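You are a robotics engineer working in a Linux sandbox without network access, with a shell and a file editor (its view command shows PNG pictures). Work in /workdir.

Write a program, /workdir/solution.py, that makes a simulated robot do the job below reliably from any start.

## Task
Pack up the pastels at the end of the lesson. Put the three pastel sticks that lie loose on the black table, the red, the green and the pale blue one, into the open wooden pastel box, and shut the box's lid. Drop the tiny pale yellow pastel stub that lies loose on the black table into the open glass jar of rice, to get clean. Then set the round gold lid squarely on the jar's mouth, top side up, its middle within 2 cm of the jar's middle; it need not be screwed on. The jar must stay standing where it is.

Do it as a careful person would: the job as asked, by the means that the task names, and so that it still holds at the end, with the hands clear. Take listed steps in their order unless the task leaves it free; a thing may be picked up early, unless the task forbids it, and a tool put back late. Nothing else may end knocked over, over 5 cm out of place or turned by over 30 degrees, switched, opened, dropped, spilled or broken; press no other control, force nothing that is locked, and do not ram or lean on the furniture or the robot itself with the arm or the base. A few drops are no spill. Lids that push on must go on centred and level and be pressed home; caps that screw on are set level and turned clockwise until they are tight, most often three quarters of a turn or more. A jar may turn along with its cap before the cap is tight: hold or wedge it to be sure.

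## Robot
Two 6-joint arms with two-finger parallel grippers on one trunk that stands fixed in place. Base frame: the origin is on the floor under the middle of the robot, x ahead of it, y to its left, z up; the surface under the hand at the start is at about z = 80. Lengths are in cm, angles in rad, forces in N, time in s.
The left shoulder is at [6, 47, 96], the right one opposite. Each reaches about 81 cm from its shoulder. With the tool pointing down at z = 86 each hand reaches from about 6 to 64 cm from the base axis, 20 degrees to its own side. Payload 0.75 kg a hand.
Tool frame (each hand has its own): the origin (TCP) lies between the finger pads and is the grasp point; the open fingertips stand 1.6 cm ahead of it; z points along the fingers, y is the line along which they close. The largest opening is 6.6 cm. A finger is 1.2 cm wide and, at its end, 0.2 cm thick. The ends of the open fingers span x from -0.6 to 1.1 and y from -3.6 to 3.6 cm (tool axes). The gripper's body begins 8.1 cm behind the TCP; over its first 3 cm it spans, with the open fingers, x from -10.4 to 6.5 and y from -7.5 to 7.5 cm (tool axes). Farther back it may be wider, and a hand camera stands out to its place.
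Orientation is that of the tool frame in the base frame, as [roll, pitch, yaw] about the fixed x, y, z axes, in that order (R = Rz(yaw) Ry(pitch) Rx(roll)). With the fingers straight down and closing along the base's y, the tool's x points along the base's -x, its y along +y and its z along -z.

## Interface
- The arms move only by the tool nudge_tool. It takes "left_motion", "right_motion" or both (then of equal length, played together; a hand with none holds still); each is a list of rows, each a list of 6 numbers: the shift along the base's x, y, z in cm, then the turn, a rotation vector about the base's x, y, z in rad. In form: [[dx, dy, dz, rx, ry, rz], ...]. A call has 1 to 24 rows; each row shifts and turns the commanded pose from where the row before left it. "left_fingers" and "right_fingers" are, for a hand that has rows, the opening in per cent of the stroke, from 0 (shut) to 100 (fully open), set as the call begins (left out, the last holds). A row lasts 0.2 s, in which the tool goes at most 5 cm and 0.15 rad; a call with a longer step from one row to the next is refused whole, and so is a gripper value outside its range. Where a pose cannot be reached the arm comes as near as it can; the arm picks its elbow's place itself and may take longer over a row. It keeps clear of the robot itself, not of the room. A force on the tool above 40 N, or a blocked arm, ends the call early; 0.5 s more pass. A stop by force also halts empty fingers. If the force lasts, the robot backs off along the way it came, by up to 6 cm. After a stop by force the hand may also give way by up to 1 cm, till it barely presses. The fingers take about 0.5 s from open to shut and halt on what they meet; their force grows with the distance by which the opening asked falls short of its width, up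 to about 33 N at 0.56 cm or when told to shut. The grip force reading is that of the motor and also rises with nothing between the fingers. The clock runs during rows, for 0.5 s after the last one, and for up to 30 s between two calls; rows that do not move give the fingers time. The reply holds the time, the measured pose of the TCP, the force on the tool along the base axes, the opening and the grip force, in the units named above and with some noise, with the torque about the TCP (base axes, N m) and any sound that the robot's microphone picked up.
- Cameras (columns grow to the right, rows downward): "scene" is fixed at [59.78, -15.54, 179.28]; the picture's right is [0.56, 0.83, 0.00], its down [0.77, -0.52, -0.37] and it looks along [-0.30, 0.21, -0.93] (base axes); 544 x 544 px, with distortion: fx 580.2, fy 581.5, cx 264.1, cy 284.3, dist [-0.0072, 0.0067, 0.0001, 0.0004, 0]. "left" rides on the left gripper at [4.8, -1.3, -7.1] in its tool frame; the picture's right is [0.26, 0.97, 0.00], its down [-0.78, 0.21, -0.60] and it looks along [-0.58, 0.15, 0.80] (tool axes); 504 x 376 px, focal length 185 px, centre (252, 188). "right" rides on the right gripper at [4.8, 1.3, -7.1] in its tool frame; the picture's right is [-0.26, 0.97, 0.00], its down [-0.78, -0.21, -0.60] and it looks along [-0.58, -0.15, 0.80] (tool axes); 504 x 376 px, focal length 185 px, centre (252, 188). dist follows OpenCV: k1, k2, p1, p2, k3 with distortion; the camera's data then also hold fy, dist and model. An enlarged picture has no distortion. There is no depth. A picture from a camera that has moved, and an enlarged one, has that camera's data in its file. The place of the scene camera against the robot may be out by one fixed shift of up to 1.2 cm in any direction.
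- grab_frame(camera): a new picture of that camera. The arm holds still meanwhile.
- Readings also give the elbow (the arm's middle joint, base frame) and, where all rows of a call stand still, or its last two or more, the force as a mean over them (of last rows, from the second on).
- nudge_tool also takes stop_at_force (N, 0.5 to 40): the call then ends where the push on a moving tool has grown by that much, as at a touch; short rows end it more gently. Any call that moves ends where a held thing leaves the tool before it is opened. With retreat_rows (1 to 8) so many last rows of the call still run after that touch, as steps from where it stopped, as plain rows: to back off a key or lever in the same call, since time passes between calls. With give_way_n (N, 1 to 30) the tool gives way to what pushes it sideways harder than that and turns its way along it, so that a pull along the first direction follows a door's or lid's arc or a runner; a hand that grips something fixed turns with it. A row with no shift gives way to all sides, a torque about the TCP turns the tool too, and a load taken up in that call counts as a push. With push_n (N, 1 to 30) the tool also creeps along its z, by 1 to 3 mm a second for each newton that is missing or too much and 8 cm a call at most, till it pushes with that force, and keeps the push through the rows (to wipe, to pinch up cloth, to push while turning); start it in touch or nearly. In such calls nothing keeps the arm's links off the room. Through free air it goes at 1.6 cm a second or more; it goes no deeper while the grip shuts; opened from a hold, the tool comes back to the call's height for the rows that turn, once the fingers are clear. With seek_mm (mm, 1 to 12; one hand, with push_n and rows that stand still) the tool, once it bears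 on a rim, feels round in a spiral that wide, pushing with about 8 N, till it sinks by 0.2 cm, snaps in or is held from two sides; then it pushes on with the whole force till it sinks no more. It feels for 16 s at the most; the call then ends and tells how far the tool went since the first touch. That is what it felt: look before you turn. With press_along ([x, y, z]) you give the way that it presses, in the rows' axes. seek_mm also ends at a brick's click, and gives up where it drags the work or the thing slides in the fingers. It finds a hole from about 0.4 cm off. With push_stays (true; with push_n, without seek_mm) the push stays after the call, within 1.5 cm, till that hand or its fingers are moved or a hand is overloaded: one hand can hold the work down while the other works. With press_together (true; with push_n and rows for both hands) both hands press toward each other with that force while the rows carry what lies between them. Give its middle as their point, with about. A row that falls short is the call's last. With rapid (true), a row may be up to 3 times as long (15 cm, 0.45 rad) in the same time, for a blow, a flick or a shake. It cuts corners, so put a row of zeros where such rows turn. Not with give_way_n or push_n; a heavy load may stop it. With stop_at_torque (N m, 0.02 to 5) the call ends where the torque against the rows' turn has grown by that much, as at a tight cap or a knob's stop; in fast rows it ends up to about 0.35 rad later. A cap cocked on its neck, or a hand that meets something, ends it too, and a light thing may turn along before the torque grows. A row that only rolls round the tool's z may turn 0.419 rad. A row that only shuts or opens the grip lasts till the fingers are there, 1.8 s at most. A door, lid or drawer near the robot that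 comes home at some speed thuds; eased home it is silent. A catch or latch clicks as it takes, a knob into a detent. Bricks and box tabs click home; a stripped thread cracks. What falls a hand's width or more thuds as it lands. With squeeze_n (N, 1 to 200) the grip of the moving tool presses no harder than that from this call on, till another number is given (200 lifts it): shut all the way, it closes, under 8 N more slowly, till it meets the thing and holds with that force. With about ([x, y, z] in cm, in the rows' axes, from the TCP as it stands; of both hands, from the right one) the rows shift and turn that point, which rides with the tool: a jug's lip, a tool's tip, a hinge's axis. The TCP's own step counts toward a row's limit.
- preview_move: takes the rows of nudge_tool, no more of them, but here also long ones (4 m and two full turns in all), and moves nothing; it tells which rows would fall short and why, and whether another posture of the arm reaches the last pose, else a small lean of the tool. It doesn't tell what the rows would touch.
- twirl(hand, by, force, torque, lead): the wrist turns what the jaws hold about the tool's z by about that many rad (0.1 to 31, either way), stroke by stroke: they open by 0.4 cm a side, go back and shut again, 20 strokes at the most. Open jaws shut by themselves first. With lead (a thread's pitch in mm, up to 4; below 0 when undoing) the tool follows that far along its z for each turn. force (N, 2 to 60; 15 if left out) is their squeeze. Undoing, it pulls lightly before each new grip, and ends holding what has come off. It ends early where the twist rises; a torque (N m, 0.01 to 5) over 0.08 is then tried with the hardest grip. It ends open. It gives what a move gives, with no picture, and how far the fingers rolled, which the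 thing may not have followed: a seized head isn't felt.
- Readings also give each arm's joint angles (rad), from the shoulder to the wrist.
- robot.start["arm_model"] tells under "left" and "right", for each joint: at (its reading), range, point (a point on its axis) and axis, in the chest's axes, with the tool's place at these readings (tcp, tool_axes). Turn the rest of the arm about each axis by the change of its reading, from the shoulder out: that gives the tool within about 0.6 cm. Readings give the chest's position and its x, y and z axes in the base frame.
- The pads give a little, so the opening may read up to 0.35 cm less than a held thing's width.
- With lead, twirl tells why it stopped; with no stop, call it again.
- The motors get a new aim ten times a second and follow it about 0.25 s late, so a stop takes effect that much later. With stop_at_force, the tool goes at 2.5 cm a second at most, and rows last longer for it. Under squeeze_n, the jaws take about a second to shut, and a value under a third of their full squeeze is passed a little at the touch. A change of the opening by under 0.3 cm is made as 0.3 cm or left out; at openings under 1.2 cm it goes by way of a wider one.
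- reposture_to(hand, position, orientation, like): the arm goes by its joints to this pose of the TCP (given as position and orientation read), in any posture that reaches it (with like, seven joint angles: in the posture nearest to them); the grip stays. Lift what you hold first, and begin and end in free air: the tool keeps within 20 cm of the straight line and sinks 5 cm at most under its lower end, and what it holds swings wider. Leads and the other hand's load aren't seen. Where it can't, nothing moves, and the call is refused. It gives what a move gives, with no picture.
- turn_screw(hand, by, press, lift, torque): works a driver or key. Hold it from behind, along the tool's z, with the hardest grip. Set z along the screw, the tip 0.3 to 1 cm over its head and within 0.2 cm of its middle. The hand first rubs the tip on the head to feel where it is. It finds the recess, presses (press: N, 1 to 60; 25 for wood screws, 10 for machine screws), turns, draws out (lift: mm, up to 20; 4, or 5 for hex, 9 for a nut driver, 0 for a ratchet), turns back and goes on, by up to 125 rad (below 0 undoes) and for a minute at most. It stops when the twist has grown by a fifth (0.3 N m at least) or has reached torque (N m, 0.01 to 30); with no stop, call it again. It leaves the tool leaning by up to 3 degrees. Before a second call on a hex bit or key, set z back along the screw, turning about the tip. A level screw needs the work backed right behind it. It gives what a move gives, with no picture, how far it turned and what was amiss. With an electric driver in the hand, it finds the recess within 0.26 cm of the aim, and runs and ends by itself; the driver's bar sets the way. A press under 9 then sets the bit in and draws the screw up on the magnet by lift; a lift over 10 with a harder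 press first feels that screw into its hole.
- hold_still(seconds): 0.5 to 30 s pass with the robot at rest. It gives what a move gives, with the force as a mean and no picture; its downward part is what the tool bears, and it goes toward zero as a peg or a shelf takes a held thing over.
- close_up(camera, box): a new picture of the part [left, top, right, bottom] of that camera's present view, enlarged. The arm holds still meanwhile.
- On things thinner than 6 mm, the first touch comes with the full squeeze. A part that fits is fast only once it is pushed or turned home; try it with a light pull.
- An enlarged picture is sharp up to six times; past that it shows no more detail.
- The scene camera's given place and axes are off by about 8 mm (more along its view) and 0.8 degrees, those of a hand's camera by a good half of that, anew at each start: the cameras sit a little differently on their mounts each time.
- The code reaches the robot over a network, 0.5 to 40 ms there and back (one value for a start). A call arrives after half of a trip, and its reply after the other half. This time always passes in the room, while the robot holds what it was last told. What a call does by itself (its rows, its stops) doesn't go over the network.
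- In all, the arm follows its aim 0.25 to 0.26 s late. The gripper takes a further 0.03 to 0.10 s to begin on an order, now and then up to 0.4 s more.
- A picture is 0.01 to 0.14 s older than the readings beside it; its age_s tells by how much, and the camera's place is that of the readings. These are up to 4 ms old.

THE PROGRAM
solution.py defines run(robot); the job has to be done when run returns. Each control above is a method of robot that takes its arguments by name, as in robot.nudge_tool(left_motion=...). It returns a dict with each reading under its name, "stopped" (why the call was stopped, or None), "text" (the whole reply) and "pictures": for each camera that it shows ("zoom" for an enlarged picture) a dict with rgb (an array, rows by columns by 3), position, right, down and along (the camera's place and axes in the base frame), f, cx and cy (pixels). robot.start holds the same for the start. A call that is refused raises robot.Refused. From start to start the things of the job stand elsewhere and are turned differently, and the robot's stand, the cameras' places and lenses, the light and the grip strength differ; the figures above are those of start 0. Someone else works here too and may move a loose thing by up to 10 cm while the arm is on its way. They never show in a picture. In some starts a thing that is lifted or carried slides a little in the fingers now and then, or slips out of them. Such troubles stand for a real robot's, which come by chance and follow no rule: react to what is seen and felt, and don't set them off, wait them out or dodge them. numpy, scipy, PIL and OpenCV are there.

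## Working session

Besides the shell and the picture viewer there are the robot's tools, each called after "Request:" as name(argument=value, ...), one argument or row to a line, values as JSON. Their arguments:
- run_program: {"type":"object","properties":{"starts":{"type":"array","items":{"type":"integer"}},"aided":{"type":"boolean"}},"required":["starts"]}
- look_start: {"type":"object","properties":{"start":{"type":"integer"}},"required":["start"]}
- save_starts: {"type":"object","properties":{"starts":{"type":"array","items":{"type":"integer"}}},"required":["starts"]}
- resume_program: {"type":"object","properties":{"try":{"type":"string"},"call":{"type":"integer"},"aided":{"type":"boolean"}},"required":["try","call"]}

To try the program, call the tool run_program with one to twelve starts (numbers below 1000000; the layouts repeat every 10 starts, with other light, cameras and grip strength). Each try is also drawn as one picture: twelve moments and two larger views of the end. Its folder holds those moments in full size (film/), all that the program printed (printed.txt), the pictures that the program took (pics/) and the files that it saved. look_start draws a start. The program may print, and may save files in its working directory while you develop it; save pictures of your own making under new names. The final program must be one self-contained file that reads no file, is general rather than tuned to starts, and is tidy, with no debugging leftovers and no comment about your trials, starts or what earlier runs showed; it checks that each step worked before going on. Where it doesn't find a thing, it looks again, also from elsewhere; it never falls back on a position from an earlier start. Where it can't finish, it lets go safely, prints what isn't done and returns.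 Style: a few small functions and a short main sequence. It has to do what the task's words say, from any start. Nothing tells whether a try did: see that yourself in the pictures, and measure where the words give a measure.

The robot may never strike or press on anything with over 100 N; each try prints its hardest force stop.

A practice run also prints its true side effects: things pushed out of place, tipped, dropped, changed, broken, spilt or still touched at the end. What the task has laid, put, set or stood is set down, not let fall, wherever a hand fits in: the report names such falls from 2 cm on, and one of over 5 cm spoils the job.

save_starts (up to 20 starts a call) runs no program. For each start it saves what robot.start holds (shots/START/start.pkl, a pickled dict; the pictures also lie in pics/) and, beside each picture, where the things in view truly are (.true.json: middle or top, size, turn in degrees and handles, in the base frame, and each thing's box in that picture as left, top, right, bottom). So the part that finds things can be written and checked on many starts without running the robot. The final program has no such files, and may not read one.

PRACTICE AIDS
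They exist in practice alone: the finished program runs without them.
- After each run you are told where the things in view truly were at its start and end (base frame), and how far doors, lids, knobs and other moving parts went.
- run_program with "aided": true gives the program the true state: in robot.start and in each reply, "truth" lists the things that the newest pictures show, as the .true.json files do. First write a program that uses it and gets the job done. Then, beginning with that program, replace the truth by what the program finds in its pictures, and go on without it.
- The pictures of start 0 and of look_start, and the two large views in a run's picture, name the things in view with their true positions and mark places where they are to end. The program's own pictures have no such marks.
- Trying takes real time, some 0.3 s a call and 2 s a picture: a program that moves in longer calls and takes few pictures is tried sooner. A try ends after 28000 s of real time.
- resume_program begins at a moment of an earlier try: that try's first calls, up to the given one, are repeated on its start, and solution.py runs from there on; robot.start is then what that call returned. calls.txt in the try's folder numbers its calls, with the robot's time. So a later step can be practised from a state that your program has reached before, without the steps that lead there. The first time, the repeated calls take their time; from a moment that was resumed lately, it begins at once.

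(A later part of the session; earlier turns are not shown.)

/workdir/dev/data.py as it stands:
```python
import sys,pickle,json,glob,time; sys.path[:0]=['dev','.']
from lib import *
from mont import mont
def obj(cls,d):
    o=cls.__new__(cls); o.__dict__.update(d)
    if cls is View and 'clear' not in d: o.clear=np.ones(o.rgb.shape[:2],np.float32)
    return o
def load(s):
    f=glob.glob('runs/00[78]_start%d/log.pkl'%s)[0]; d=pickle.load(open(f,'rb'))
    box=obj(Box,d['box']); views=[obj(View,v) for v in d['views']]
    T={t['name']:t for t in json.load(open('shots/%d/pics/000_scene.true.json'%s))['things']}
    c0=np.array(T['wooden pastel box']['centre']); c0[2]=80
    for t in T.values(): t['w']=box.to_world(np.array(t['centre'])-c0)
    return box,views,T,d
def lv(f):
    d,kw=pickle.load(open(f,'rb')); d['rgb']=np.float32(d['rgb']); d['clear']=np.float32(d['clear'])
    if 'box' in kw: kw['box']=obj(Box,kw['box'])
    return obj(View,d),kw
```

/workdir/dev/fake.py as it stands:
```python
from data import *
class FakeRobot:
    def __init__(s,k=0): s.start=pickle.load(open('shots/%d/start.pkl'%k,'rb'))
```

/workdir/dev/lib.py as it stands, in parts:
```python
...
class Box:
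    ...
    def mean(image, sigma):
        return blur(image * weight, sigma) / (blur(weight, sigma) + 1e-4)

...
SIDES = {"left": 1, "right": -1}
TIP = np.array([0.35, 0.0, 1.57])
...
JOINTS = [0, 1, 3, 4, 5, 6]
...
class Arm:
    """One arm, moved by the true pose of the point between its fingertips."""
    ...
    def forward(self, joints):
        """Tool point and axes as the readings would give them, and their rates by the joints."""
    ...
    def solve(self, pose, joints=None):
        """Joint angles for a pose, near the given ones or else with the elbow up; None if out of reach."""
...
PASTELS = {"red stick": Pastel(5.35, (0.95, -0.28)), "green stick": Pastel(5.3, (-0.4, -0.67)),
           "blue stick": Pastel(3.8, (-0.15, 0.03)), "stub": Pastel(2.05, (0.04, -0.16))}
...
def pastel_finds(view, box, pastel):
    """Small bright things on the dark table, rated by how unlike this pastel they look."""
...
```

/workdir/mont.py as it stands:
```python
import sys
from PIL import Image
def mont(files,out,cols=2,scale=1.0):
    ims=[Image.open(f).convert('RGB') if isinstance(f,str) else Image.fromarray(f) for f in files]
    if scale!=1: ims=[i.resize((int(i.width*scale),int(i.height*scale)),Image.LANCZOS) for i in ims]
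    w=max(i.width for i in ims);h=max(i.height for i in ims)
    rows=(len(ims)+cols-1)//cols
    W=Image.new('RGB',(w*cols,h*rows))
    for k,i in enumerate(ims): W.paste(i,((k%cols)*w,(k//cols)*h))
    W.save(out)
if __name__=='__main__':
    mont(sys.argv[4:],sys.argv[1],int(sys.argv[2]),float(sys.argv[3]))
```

```bash
cd /workdir && cat > dev/t9.py <<'EOF'
from fake import *
D=pickle.load(open('dev/lag.pkl','rb'))
np.set_printoptions(precision=2)
arms={s:Arm(FakeRobot(0),s) for s in SIDES}
def levers(o):
    # vertical speed (cm/rad) of tcp, and of a point 12 cm up the tool, per joint
    J=o['J']; back=-12*o['ax'][:,2]
    Jb=J[:3]+np.cross(J[3:].T,back).T
    return J[2],Jb[2]
for j in range(6):
    X=[];Y=[];S=[];O=[]
    for o in D:
        if abs(o['dq'][j])<0.03 or (o['z']<85.5 and o['F'][2]>9): continue
        g=levers(o)[1][j]; sg=np.sign(o['dq'][j])
        X.append([1,g,sg,sg*abs(g)]); Y.append(o['lag'][j]*1000); S.append(o['s']); O.append(o)
    X=np.array(X);Y=np.array(Y);S=np.array(S)
    f=least_squares(lambda c:X@c-Y,np.zeros(4),loss='cauchy',f_scale=4)
    res=Y-X@f.x
    print('joint',j,len(Y),'c',f.x.round(3),'mad',np.median(abs(res)).round(1),'p90',np.percentile(abs(res),90).round(1),'g range',np.percentile(X[:,1],[5,50,95]))
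    if j in (1,2):
      for s in range(7):
        for side in SIDES:
          m=(S==s)&np.array([o['side']==side for o in O])
          up,dn=m&(X[:,2]>0),m&(X[:,2]<0)
          print('   ',s,side,'res+ %.1f res- %.1f'%(np.median(res[up]),np.median(res[dn])),m.sum())
for o in D:
    if o['s']==6 and o['side']=='right' and o['t']>215: print(o['t'],o['q'],o['dq'],(o['lag']*1000).round(),levers(o)[1])
EOF
python3 dev/t9.py
```

```text
joint 0 255 c [1.96 0.   3.1  0.  ] mad 2.8 p90 7.1 g range [0. 0. 0.]
joint 1 412 c [5.75 0.49 5.73 0.3 ] mad 3.5 p90 10.0 g range [-53.68 -38.05 -18.81]
    0 left res+ 6.7 res- 0.6 15
    0 right res+ 0.1 res- -4.1 21
    1 left res+ 0.8 res- 1.7 47
    1 right res+ -5.2 res- 0.2 50
    2 left res+ -2.7 res- -3.5 38
    2 right res+ -5.2 res- -2.3 16
    3 left res+ 0.8 res- 2.8 37
    3 right res+ 2.3 res- 4.0 19
    4 left res+ 3.7 res- 0.7 42
    4 right res+ -0.2 res- 0.1 22
    5 left res+ 6.4 res- 3.1 31
    5 right res+ -0.4 res- -2.5 28
    6 left res+ 0.7 res- -4.0 34
    6 right res+ 11.4 res- 1.4 12
joint 2 442 c [-8.64 -0.19  3.67  0.23] mad 5.4 p90 14.5 g range [-31.19 -28.28 -21.33]
    0 left res+ -7.6 res- -8.8 19
    0 right res+ 5.7 res- 6.7 23
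    1 left res+ -4.1 res- -7.2 47
    1 right res+ 3.3 res- 4.0 48
    2 left res+ -1.6 res- 1.6 39
    2 right res+ 17.8 res- 10.3 23
    3 left res+ -1.6 res- -0.6 36
    3 right res+ 2.2 res- -6.4 24
    4 left res+ -5.9 res- -7.5 46
    4 right res+ 0.6 res- -2.5 23
    5 left res+ 0.3 res- 2.5 30
    5 right res+ 0.9 res- 2.7 30
    6 left res+ -0.0 res- -1.1 36
    6 right res+ -9.1 res- -11.2 18
joint 3 312 c [-4.2   1.25  4.5   0.4 ] mad 4.9 p90 13.1 g range [-2.66  0.49  6.29]
joint 4 476 c [-2.55  0.97  5.97 -1.21] mad 5.3 p90 15.5 g range [-3.15 -0.17  4.6 ]
joint 5 425 c [   0.8  -954.48    6.28 -133.39] mad 5.5 p90 16.6 g range [-0. -0.  0.]
215.5 [ 0.74  0.22  1.94 -0.02  1.01 -0.96] [ 0.01 -0.    0.02 -0.03 -0.03  0.02] [ 11. -23.   6. -14. -27.  17.] [  0.   -36.98 -24.73  -0.09   0.19   0.  ]
217.0 [ 0.73  0.27  2.   -0.02  0.87 -0.99] [-0.01  0.06  0.05  0.   -0.13 -0.02] [  8.  19.  -3.  -5. -20.   8.] [  0.   -36.72 -22.89  -0.08   0.02   0.  ]
217.7 [ 0.73  0.28  2.   -0.01  0.87 -1.  ] [-0.    0.01  0.    0.01 -0.   -0.01] [ 12.  18. -20.  -7.  -8.  11.] [  0.   -36.7  -22.62  -0.05   0.08   0.  ]
218.4 [ 0.73  0.28  1.99 -0.01  0.88 -1.  ] [ 0.    0.   -0.01  0.    0.01 -0.  ] [ 12.  17. -19. -11.  -5.  16.] [  0.   -37.   -22.88  -0.05   0.05   0.  ]
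219.5 [ 0.73  0.3   1.99 -0.02  0.87 -0.99] [ 0.    0.02  0.   -0.01 -0.01  0.01] [ 11.  13.  -3.  -8. -14.  17.] [  0.   -37.   -22.38  -0.07   0.14   0.  ]
220.6 [ 0.73  0.33  2.   -0.01  0.82 -0.99] [ 0.    0.03  0.01  0.   -0.05  0.01] [  6.  15.  -2. -10. -19.  15.] [  0.   -36.95 -21.49  -0.05   0.12   0.  ]
221.3 [ 0.73  0.33  2.01 -0.01  0.82 -0.99] [ 0. -0.  0.  0. -0. -0.] [  1. -17.  -3. -14. -19.  12.] [  0.   -36.91 -21.48  -0.05   0.1    0.  ]
222.0 [ 0.72  0.33  2.   -0.01  0.81 -1.  ] [-0.01 -0.   -0.   -0.   -0.   -0.01] [  7. -18. -16. -13. -16.  19.] [  0.   -36.99 -21.58  -0.06   0.05   0.  ]
224.9 [ 0.72  0.33  2.   -0.02  0.81 -0.99] [ 0.   -0.   -0.   -0.01 -0.01  0.01] [  7. -16. -13.  -6. -11.  13.] [  0.   -37.11 -21.74  -0.09  -0.03   0.  ]
226.1 [ 0.72  0.27  1.98 -0.01  0.91 -0.99] [ 0.   -0.07 -0.02  0.01  0.1  -0.  ] [ 10. -26. -17.  -6.   0.  11.] [  0.   -36.97 -23.36  -0.04   0.1    0.  ]
229.1 [ 0.71  0.41  1.31 -0.01  1.44 -0.61] [-0.01  0.15 -0.67 -0.    0.53  0.38] [  1.  13. -25.  -8.  -3.  12.] [  0.   -47.   -29.5   -0.1    0.16   0.  ]
232.0 [ 0.69  0.88  0.44 -0.03  1.84 -0.03] [-0.02  0.47 -0.87 -0.01  0.39  0.58] [ -0.  41. -87.  -5.  39.   6.] [  0.   -55.93 -28.96  -0.2    0.14   0.  ]
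232.9 [ 0.69  0.94  0.34 -0.02  1.89  0.02] [-0.    0.06 -0.1   0.    0.05  0.05] [   0.  152. -315.  -10.  154.   -3.] [  0.   -56.31 -28.56  -0.18   0.16   0.  ]
233.8 [ 0.68  0.91  0.47 -0.01  1.83  0.02] [-0.01 -0.03  0.13  0.01 -0.06 -0.  ] [   2.   -1. -100.   -5.   38.   -1.] [  0.   -56.34 -28.95  -0.1    0.5    0.  ]
235.0 [0.66 0.9  0.43 0.02 1.83 0.03] [-0.01 -0.01 -0.03  0.03  0.    0.01] [  0. -29. -48.  -2.  11.   2.] [  0.   -56.21 -29.     0.15   0.18   0.  ]
235.9 [0.66 0.87 0.47 0.02 1.8  0.03] [-0.   -0.03  0.04  0.   -0.03 -0.  ] [  0. -33. -39.  -1.  10.  -1.] [  0.   -55.99 -29.19   0.17   0.03  -0.  ]
237.4 [0.66 0.66 0.88 0.04 1.6  0.02] [-0.   -0.21  0.41  0.02 -0.2  -0.01] [  2. -41.  -2.  -6.  -9.  -3.] [  0.   -53.07 -29.99   0.3   -0.01  -0.  ]
238.1 [0.66 0.66 0.91 0.04 1.58 0.01] [-0.   -0.    0.03 -0.   -0.02 -0.01] [  6.  -7. -17. -10.   5.   1.] [  0.   -52.96 -29.96   0.29   0.04  -0.  ]
239.3 [0.66 0.65 0.96 0.03 1.53 0.01] [ 0.   -0.    0.05 -0.   -0.05 -0.  ] [ 7.  5. -5. -8. -4.  4.] [  0.   -52.87 -29.92   0.25   0.05  -0.  ]
240.8 [0.66 0.65 0.97 0.03 1.53 0.01] [ 0.    0.    0.   -0.   -0.01 -0.  ] [  7.   4. -10.  -5.   1.   4.] [  0.   -52.88 -29.91   0.22   0.05  -0.  ]
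242.1 [0.67 0.67 0.78 0.03 1.71 0.02] [ 0.    0.01 -0.19 -0.    0.18  0.01] [  3.   7. -20.  -4.   5.   1.] [  0.   -52.94 -29.68   0.22   0.08  -0.  ]
243.9 [0.67 0.79 0.37 0.03 1.98 0.02] [ 0.    0.12 -0.4   0.    0.27  0.  ] [  2. -18.  43.  -6. -24.   2.] [  0.   -53.11 -27.58   0.21  -0.01  -0.  ]
244.6 [0.67 0.84 0.26 0.03 2.05 0.02] [ 0.    0.05 -0.12  0.    0.08  0.  ] [     2.  12825. -25763.     -2.  12926.     12.] [  0.   -53.01 -26.66   0.21   0.09  -0.  ]
245.4 [0.67 0.85 0.24 0.03 2.06 0.02] [ 0.    0.01 -0.02  0.    0.01  0.  ] [   2. -190.  148.  -10.   25.    1.] [  0.   -53.1  -26.56   0.2    0.15  -0.  ]
```

```bash
cd /workdir && cat >> dev/t9.py <<'EOF'
print()
for lo,hi in zip(np.arange(0.3,2.9,0.15),np.arange(0.45,3,0.15)):
    m=[o for o in D if lo<=o['q'][2]<hi]
    if m:
        L=np.array([o['lag'] for o in m])*1000; e=np.array([o['J'][:3]@o['lag'] for o in m])
        print('%.2f'%lo,len(m),'elbow lag',np.percentile(L[:,2],[5,50,95]).round(),'shoulder',np.percentile(L[:,1],[5,50,95]).round(),'sum',np.percentile(L[:,1]+L[:,2]+L[:,4],[5,50,95]).round(),'z',np.percentile(e[:,2],[5,50,95]))
EOF
python3 dev/t9.py | tail -18; grep -n "" runs/013_start6/printed.txt | sed -n '/AJAR/q;p' | tail -32 | cut -c1-170
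```

```text
244.6 [0.67 0.84 0.26 0.03 2.05 0.02] [ 0.    0.05 -0.12  0.    0.08  0.  ] [     2.  12825. -25763.     -2.  12926.     12.] [  0.   -53.01 -26.66   0.21   0.09  -0.  ]
245.4 [0.67 0.85 0.24 0.03 2.06 0.02] [ 0.    0.01 -0.02  0.    0.01  0.  ] [   2. -190.  148.  -10.   25.    1.] [  0.   -53.1  -26.56   0.2    0.15  -0.  ]

0.30 5 elbow lag [-269.  -48.  125.] shoulder [-71. -18. 130.] sum [-59.  -8.  -0.] z [-0.15  0.41  2.5 ]
0.45 3 elbow lag [-93. -39.  27.] shoulder [-31. -22.  -3.] sum [-63. -61. -22.] z [0.51 2.92 2.94]
0.60 13 elbow lag [-27.  12.  76.] shoulder [-80. -40.  -7.] sum [-63. -50.  -9.] z [0.24 2.07 3.43]
0.75 26 elbow lag [-29. -12.  30.] shoulder [-48. -18.   7.] sum [-55. -23.  -4.] z [0.25 1.05 2.72]
0.90 26 elbow lag [-27.  -7.  20.] shoulder [-51. -13.   5.] sum [-54. -18.  -5.] z [0.1  0.66 2.82]
1.05 49 elbow lag [-31. -10.  12.] shoulder [-45.  -4.   6.] sum [-53. -12.   4.] z [-0.11  0.48  2.65]
1.20 88 elbow lag [-23.  -9.  10.] shoulder [-44.  -3.   5.] sum [-50. -15.   3.] z [-0.13  0.56  2.73]
1.35 94 elbow lag [-26. -13.  12.] shoulder [-44.   1.  18.] sum [-50. -12.  11.] z [-0.69  0.5   2.47]
1.50 85 elbow lag [-23. -12.   8.] shoulder [-38.  -1.  12.] sum [-48. -13.   3.] z [-0.19  0.41  2.28]
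1.65 111 elbow lag [-23.  -6.  11.] shoulder [-39.  -2.  12.] sum [-49. -15.   4.] z [-0.35  0.28  2.02]
1.80 153 elbow lag [-15.   2.  16.] shoulder [-36. -16.   9.] sum [-46. -12.   9.] z [-0.44  0.2   1.83]
1.95 128 elbow lag [-17.  -1.  13.] shoulder [-36.  -3.  13.] sum [-54. -13.   2.] z [-0.42  0.12  1.8 ]
2.10 114 elbow lag [-16.  -0.  10.] shoulder [-32.  -3.   9.] sum [-48. -16.   5.] z [-0.36  0.25  1.44]
2.25 79 elbow lag [-17.   0.  10.] shoulder [-28. -15.  10.] sum [-39. -20.   8.] z [-0.3   0.54  1.33]
2.40 47 elbow lag [-15.  -4.   5.] shoulder [-19.   9.  21.] sum [-35.  -6.  13.] z [-0.54 -0.09  0.87]
125:   move [39.75 19.78 90.27] err [-0.16 -0.12 -0.13] [0.1  0.25 0.03] [-2.2, -1.6, -9.4]
126:   grip left 0 -> 0.04 0.1
127:  travel left t 152.8 [38.75  9.65 87.8 ] height 84.5 gap 2.97 rows 14
128:   move [38.75  9.65 87.8 ] err [-0.11  0.16 -0.67] [0.76 0.49 0.04] [3.7, -3.7, -6.2]
129:  look left [39.24 10.55 88.99] shift [-0.22 -2.1   1.31] turn [ 0.23  3.06 -2.61] area 39
130:   move [38.75  9.65 84.8 ] err [-0.03  0.36  0.31] [-0.18 -0.32 -0.4 ] [4.8, -2.9, 10.4]
131:   move [38.75  9.65 84.8 ] err [0.08 0.19 0.31] [ 0.05 -0.45  0.12] [-12.0, 15.6, 9.4]
132:   move [38.75  9.65 84.8 ] err [0.15 0.   0.29] [-0.03 -0.37  0.12] [-11.7, 16.6, 14.0]
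133:   move [38.75  9.65 84.8 ] err [ 0.15 -0.03  0.28] [-0.03 -0.37  0.12] [-1.7, 5.9, 19.6]
134:   move [38.75  9.65 84.8 ] err [ 0.15 -0.03  0.27] [-0.07 -0.25  0.11] [1.4, 2.1, 21.6]
135:   move [38.75  9.65 84.8 ] err [ 0.16 -0.04  0.27] [-0.16 -0.33  0.12] [-0.9, 6.6, 24.7]
136:   TEXT 164.2 stopped in row 7 (left hand): the force on the tool passed its limit at 47 N (the readings are from after the stop); the commanded pose is now the measu
137:TROUBLE the left arm was stopped: stopped in row 7 (left hand): the force on the tool passed its limit at 47 N (the readings are from after the stop); the commanded p
138:  travel left t 165.9 [ 24.  42. 109.] height 84.5 gap 4.43 rows 21
139:   move [ 24.  42. 109.] err [0.06 0.18 0.  ] [0.33 1.45 0.28] [-0.6, -2.5, 8.6]
140:box [65.35 -5.87 80.  ] -3.33 cam [ 50.6    8.39 180.75] 0.98 0.13
141:found red stick None None None
142:found green stick None None None
143:found blue stick None None None
144:found stub [-11.47 -29.73   0.68] 97.37 0.52
145:found lid [ -0.   -33.12   1.5 ] 0.0 0.09
146:found jar [  1.9  -20.57  11.35] 0.0 0.38
147:   grip left 0 -> 0.04 0.2
148:  travel left t 181.7 [38.75  9.65 87.8 ] height 84.5 gap 4.0 rows 21
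149:   move [38.75  9.65 87.8 ] err [ 0.16 -0.14 -0.42] [ 0.31 -0.01 -0.3 ] [-1.6, 2.4, -6.2]
150:  look left [39.44  9.62 85.92] shift [ 0.32 -2.   -0.15] turn [ 2.44 -0.92  1.46] area 166
151:   move [38.75  9.65 84.8 ] err [-0.02 -0.37  0.25] [-0.65 -0.44  0.19] [2.8, -4.5, 6.0]
152:   move [38.75  9.65 84.8 ] err [ 0.    0.2  -0.27] [0.13 0.49 0.12] [-7.1, 6.9, 1.3]
153:   move [38.75  9.65 84.8 ] err [ 0.26 -0.01 -0.04] [-0.08 -0.03 -0.07] [0.7, -0.3, -4.1]
154:   move [38.75  9.65 84.8 ] err [ 0.2  -0.13 -0.08] [-0.24 -0.19 -0.14] [15.3, -14.3, -2.0]
155:   move [38.75  9.65 84.8 ] err [-0.12 -0.02 -0.07] [-0.04 -0.15 -0.07] [15.4, -14.6, -1.2]
156:   move [38.75  9.65 83.  ] err [-0.11  0.03  0.69] [ 0.17  0.05 -0.12] [1.2, -1.1, 13.2]
```

```bash
cd /workdir && grep -n "grab_frame" runs/013_start6/calls.txt | sed -n 18,30p; ls runs/013_start6/pics | grep left.png | tr '\n' ' '; echo; ls runs/013_start5/pics | grep left.png | tr '\n' ' '; grep -n -B6 "does not match" runs/013_start5/printed.txt | head -12 | cut -c1-160; grep -h "look" runs/013_start*/printed.txt | awk '{print $NF}' | sort -n | head -30 | tr '\n' ' '
```

```text
119:119 112.1 s grab_frame
126:126 124.0 s grab_frame
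137:137 139.5 s grab_frame
147:147 157.4 s grab_frame
159:159 172.3 s grab_frame
173:173 187.8 s grab_frame
188:188 207.6 s grab_frame
193:193 215.5 s grab_frame
198:198 218.4 s grab_frame
211:211 233.8 s grab_frame
215:215 236.0 s grab_frame
000_left.png 023_left.png 028_left.png 033_left.png 045_left.png 048_left.png 056_left.png 063_left.png 070_left.png 082_left.png 090_left.png 102_left.png 109_left.png 116_left.png 126_left.png 129_left.png 135_left.png 144_left.png 157_left.png 169_left.png 197_left.png 
000_left.png 023_left.png 028_left.png 031_left.png 044_left.png 046_left.png 056_left.png 064_left.png 085_left.png 106_left.png 127_left.png 133_left.png 136_left.png 40-  look left [38.64  2.59 85.46] shift [ 1.75 -0.72 -0.39] turn [-4.73  3.86  1.57] area 219
41-LOOKS (np.False_, array([ 1.07, -0.22], dtype=float32)) 13.0
42-plan green stick left 307.1 25 3.2 cost 0.62 12
43-   grip left 3.2 -> 3.23 0.1
44-  travel left t 52.5 [45.41 37.59 86.36] height 90.5 gap 3.23 rows 25
45-   move [45.41 37.59 86.36] err [0.05 0.09 0.08] [-0.22  0.1   0.34] [2.0, 2.1, 6.6]
46:TROUBLE the left camera's picture does not match the table
--
54-found lid [ -0.   -33.11   1.5 ] 0.0 0.09
55-found jar [  0.03 -24.64  11.35] 0.0 0.35
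56-plan green stick left 307.21 25 3.2 cost 0.62 12
57-   grip left 3.2 -> 3.23 0.1
39 83 87 88 89 92 93 93 93 100 102 104 105 105 106 107 113 114 115 116 118 120 121 124 126 126 128 128 128 128 
```

```bash
cd /workdir && python3 mont.py pics/m.png 3 0.9 runs/013_start6/pics/157_left.png runs/013_start6/pics/169_left.png runs/013_start6/pics/144_left.png runs/013_start5/pics/064_left.png runs/013_start5/pics/056_left.png runs/013_start5/pics/007_scene.png; sed -n 1,45p runs/013_start5/printed.txt | grep -E "look|box"; grep -n "" runs/013_start6/calls.txt | sed -n 140,150p
```

```text
box [42.72  6.41 80.  ] -0.81 cam [ 56.45 -14.6  179.13] 1.0 0.82
  look left [38.81 31.97 98.86] shift [ 2.78 -1.44 -0.1 ] turn [-5.27 -1.17  1.7 ] area 572
  look left [33.77 26.57 86.42] shift [ 2.35 -0.76 -0.12] turn [-5.2   1.4   2.87] area 315
  look left [34.45 25.93 82.64] shift [ 2.27 -0.59 -0.14] turn [-4.94  1.89  3.26] area 252
  look left [38.02  2.79 83.78] shift [ 1.77 -0.67 -0.35] turn [-4.73  3.22  1.47] area 157
  look left [38.7   2.82 82.97] shift [ 1.77 -0.62 -0.42] turn [-5.33  3.93  1.43] area 135
  look left [38.64  2.59 85.46] shift [ 1.75 -0.72 -0.39] turn [-4.73  3.86  1.57] area 219
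140:140 143.3 s nudge_tool
141:141 146.0 s nudge_tool
142:142 147.3 s nudge_tool
143:143 152.8 s nudge_tool
144:144 155.8 s nudge_tool
145:145 156.7 s nudge_tool
146:146 157.4 s nudge_tool
147:147 157.4 s grab_frame
148:148 158.8 s nudge_tool
149:149 159.5 s nudge_tool
150:150 160.2 s nudge_tool
```

View /workdir/pics/m.png

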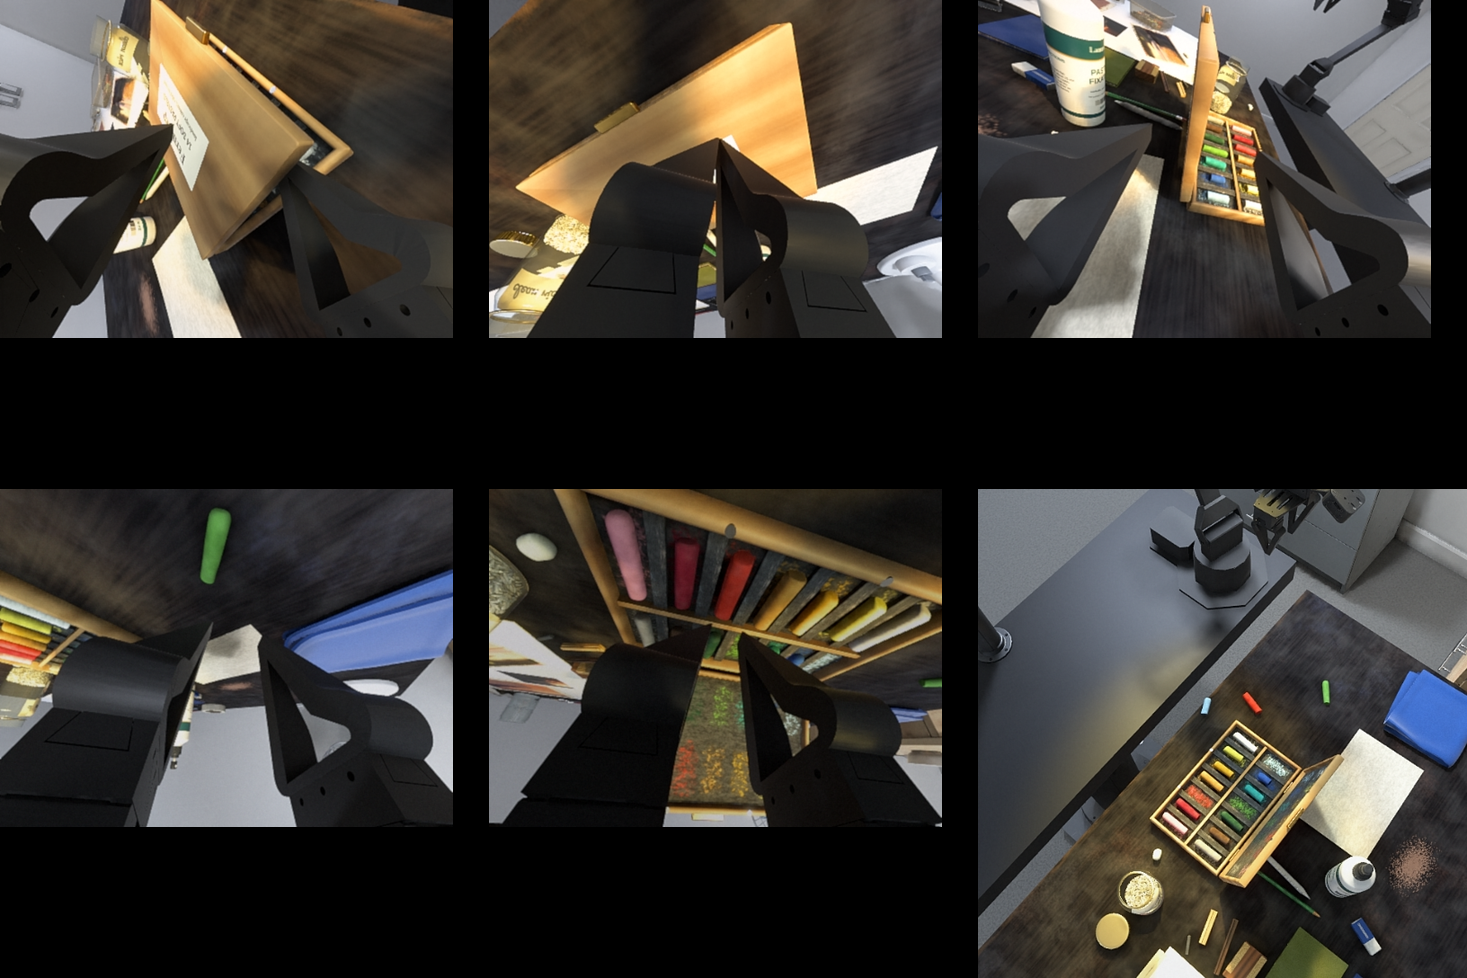

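```bash
cd /workdir && cat > dev/t10.py <<'EOF'
from fake import *
import re
def looks(run,s,logname='printed.txt'):
    # pair each look line with the joint angles of the last nudge of that arm
    N=pickle.load(open(run+'/notes.pkl','rb')); out=[]
    for l in open(run+'/'+logname):
        m=re.match(r'\s*look (\w+) \[(.*?)\] shift \[(.*?)\] turn \[(.*?)\] area (\d+)',l)
        if not m: continue
        side=m[1]; tip,sh,tu=[np.array(m[i].split(),float) for i in (2,3,4)]
        best=None
        for sd,rows,opt,rep in N:
            if sd!=side: continue
            ax=Rotation.from_euler('xyz',rep[side+'_orientation']).as_matrix(); t=rep[side+'_position']+ax@TIP
            d=np.linalg.norm(t+sh-tip)
            if best is None or d<best[0]: best=(d,rep,ax,t)
        out.append(dict(side=side,shift=sh,turn=np.radians(tu),area=int(m[5]),q=np.array(best[1][side+'_joint angles'])[JOINTS],ax=best[2],tip=best[3],d=best[0],t=best[1]['time']))
    return out
def skew(v): return np.array([[0,-v[2],v[1]],[v[2],0,-v[0]],[-v[1],v[0],0]])
def design(arm,o,kind):
    p,ax,J=arm.forward(o['q']); tip=p+ax@TIP
    Jt=J.copy(); Jt[:3]+=np.cross(J[3:].T,tip-p).T
    cols=[np.r_[np.eye(3),np.zeros((3,3))]]; pri=[2,2,1]
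    cols.append(np.r_[-skew(tip-[40,0,80]),np.eye(3)]); pri+=[0.005,0.005,0.015]
    if 'J' in kind: cols.append(Jt); pri+=[0.02]*6
    if 'T' in kind: cols.append(np.r_[np.zeros((3,3)),ax]); pri+=[0.04]*3
    if 'W' in kind: cols.append(np.r_[np.zeros((3,3)),np.eye(3)]); pri+=[0.04]*3
    if 'S' in kind: cols.append(np.r_[ax,np.zeros((3,3))]); pri+=[0.3]*3
    if 'R' in kind: cols.append(np.r_[np.zeros((3,6)),J[3:]]); pri+=[0.03]*6
    if 'G' in kind:
        back=-12*ax[:,2]; g=(J[:3]+np.cross(J[3:].T,back).T)[2]
        cols.append((Jt*g)[:,1:5]); pri+=[0.0003,0.0003,0.003,0.003]
    return np.hstack(cols),np.array(pri)
if __name__=='__main__':
  runs=[('runs/012_start0',0)]+[('runs/013_start%d'%s,s) for s in range(1,7)]
  data=[(s,side,[o for o in looks(r,s) if o['side']==side and o['area']>80]) for r,s in runs for side in SIDES]
  sig=np.array([.1,.1,.1,.006,.006,.004])
  for kind in ('W','T','J','JT','JTS','JTSG','WTS','RTS','JRTS','JRTSG','JWTSG'):
    R=[];P=[];Q=[]
    for s,side,L in data:
        arm=Arm(FakeRobot(s),side)
        if len(L)<5: continue
        A=[design(arm,o,kind)[0]/sig[:,None] for o in L]; pri=design(arm,L[0],kind)[1]; y=[np.r_[o['shift'],o['turn']]/sig for o in L]
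        def fit(idx):
            a=np.vstack([A[i] for i in idx]); return np.linalg.solve(a.T@a+np.diag(pri**-2.),a.T@np.concatenate([y[i] for i in idx]))
        x=fit(range(len(L))); R+=[(y[i]-A[i]@x)*sig for i in range(len(L))]
        for i in range(1,len(L)):
            if abs(L[i]['q']-L[i-1]['q']).max()>0.4:
                x=fit(range(i)); P.append((y[i]-A[i]@x)*sig); Q.append((y[i]-y[i-1])*sig)
    f=lambda R:(np.sqrt((np.array(R)**2).mean(0))*[1,1,1,57,57,57]).round(2)
    print(kind,'resid',f(R),'predict',f(P),'carry',f(Q))
EOF
python3 dev/t10.py
```

```text
W resid [0.3  0.2  0.2  0.69 1.14 0.6 ] predict [0.44 0.28 0.29 0.85 1.31 0.82] carry [0.52 0.33 0.33 1.   1.6  1.01]
T resid [0.31 0.21 0.23 0.76 1.1  0.49] predict [0.46 0.28 0.32 1.19 1.43 0.84] carry [0.52 0.33 0.33 1.   1.6  1.01]
J resid [0.21 0.12 0.1  0.5  0.91 0.24] predict [0.34 0.18 0.18 0.56 1.09 0.35] carry [0.52 0.33 0.33 1.   1.6  1.01]
JT resid [0.2  0.12 0.1  0.47 0.85 0.22] predict [0.34 0.22 0.19 0.93 1.2  0.58] carry [0.52 0.33 0.33 1.   1.6  1.01]
JTS resid [0.17 0.11 0.1  0.48 0.84 0.22] predict [0.34 0.32 0.2  0.94 1.2  0.58] carry [0.52 0.33 0.33 1.   1.6  1.01]
JTSG resid [0.17 0.1  0.09 0.46 0.82 0.21] predict [0.35 0.33 0.22 0.91 1.19 0.57] carry [0.52 0.33 0.33 1.   1.6  1.01]
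WTS resid [0.23 0.17 0.17 0.51 0.95 0.42] predict [0.46 0.35 0.26 1.19 1.26 0.77] carry [0.52 0.33 0.33 1.   1.6  1.01]
RTS resid [0.24 0.18 0.17 0.47 0.82 0.21] predict [0.46 0.35 0.26 0.98 1.2  0.53] carry [0.52 0.33 0.33 1.   1.6  1.01]
JRTS resid [0.17 0.1  0.09 0.45 0.83 0.21] predict [0.36 0.28 0.2  0.93 1.22 0.48] carry [0.52 0.33 0.33 1.   1.6  1.01]
JRTSG resid [0.16 0.1  0.09 0.43 0.8  0.21] predict [0.37 0.3  0.22 0.94 1.22 0.48] carry [0.52 0.33 0.33 1.   1.6  1.01]
JWTSG resid [0.16 0.1  0.08 0.43 0.79 0.2 ] predict [0.36 0.28 0.21 1.07 1.17 0.56] carry [0.52 0.33 0.33 1.   1.6  1.01]
```

```bash
cd /workdir; python3 - <<'EOF'
import sys; sys.path[:0]=['dev']
from data import *
f1=sorted(glob.glob('runs/013_start1/v*jar.pkl')); f5=sorted(glob.glob('runs/013_start5/v*jar.pkl')); b=sorted(glob.glob('runs/013_start1/v*bluestick.pkl'))
fs=[f1[-1],f5[3],f5[5],f5[-1],b[0],b[1]]
ims=[]
for f in fs:
    v,kw=lv(f); im=np.uint8(v.rgb*(0.6+0.4*v.clear[...,None])).copy(); ims.append(im)
mont(ims,'pics/m.png',3,0.9); print(fs)
for f in b:
    v,kw=lv(f); F=list(pastel_finds(v,kw['box'],PASTELS['blue stick'])); print(f,[(round(x.doubt,1)) for x in F],[m[0] for m in getattr(v,'misfits',[])])
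EOF
grep -B4 "no clear way" runs/013_start4/printed.txt
```

```text
['runs/013_start1/v112_jar.pkl', 'runs/013_start5/v083_jar.pkl', 'runs/013_start5/v094_jar.pkl', 'runs/013_start5/v101_jar.pkl', 'runs/013_start1/v024_bluestick.pkl', 'runs/013_start1/v026_bluestick.pkl']
runs/013_start1/v024_bluestick.pkl [np.float64(1.6), np.float64(2.3), np.float64(4.5)] [array([-0.25,  0.14,  1.1 , -0.54,  0.  ,  0.  ,  0.  ]), array([-0.56, -0.05,  1.11, -0.52,  0.  ,  0.  ,  0.7 ]), array([-0.92, -0.39,  1.14, -0.47,  0.  ,  0.  ,  1.4 ])]
runs/013_start1/v026_bluestick.pkl [] []
runs/013_start1/v037_bluestick.pkl [np.float64(1.6), np.float64(2.3), np.float64(4.4)] [array([-0.19,  0.17,  1.11, -0.59,  0.  ,  0.  ,  0.  ]), array([-0.47, -0.09,  1.13, -0.56,  0.  ,  0.  ,  0.7 ]), array([-0.83, -0.39,  1.16, -0.52,  0.  ,  0.  ,  1.4 ])]
runs/013_start1/v039_bluestick.pkl [np.float64(273.1), np.float64(17.6)] [array([-2.83, -7.22,  2.57, -3.13, -3.32, 13.62,  0.  ]), array([-0.94, -3.62,  0.83, -1.  ,  0.  ,  0.  ,  1.4 ])]
   move [47.49 20.08 81.86] err [ 0.08 -0.01  0.14] [-0.09 -0.12  0.1 ] [3.1, -2.3, 5.6]
   move [47.49 20.08 80.36] err [ 0.02  0.   -0.04] [-0.09 -0.12  0.1 ] [3.9, -2.3, 6.0]
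   grip left 0 -> 1.28 9.7
   move [47.49 20.08 83.86] err [ 0.01 -0.12 -0.33] [-0.02  0.29  0.04] [-2.0, 0.4, -10.0]
TROUBLE the left arm has no clear way to [43.3 -1.6 84.6]
```

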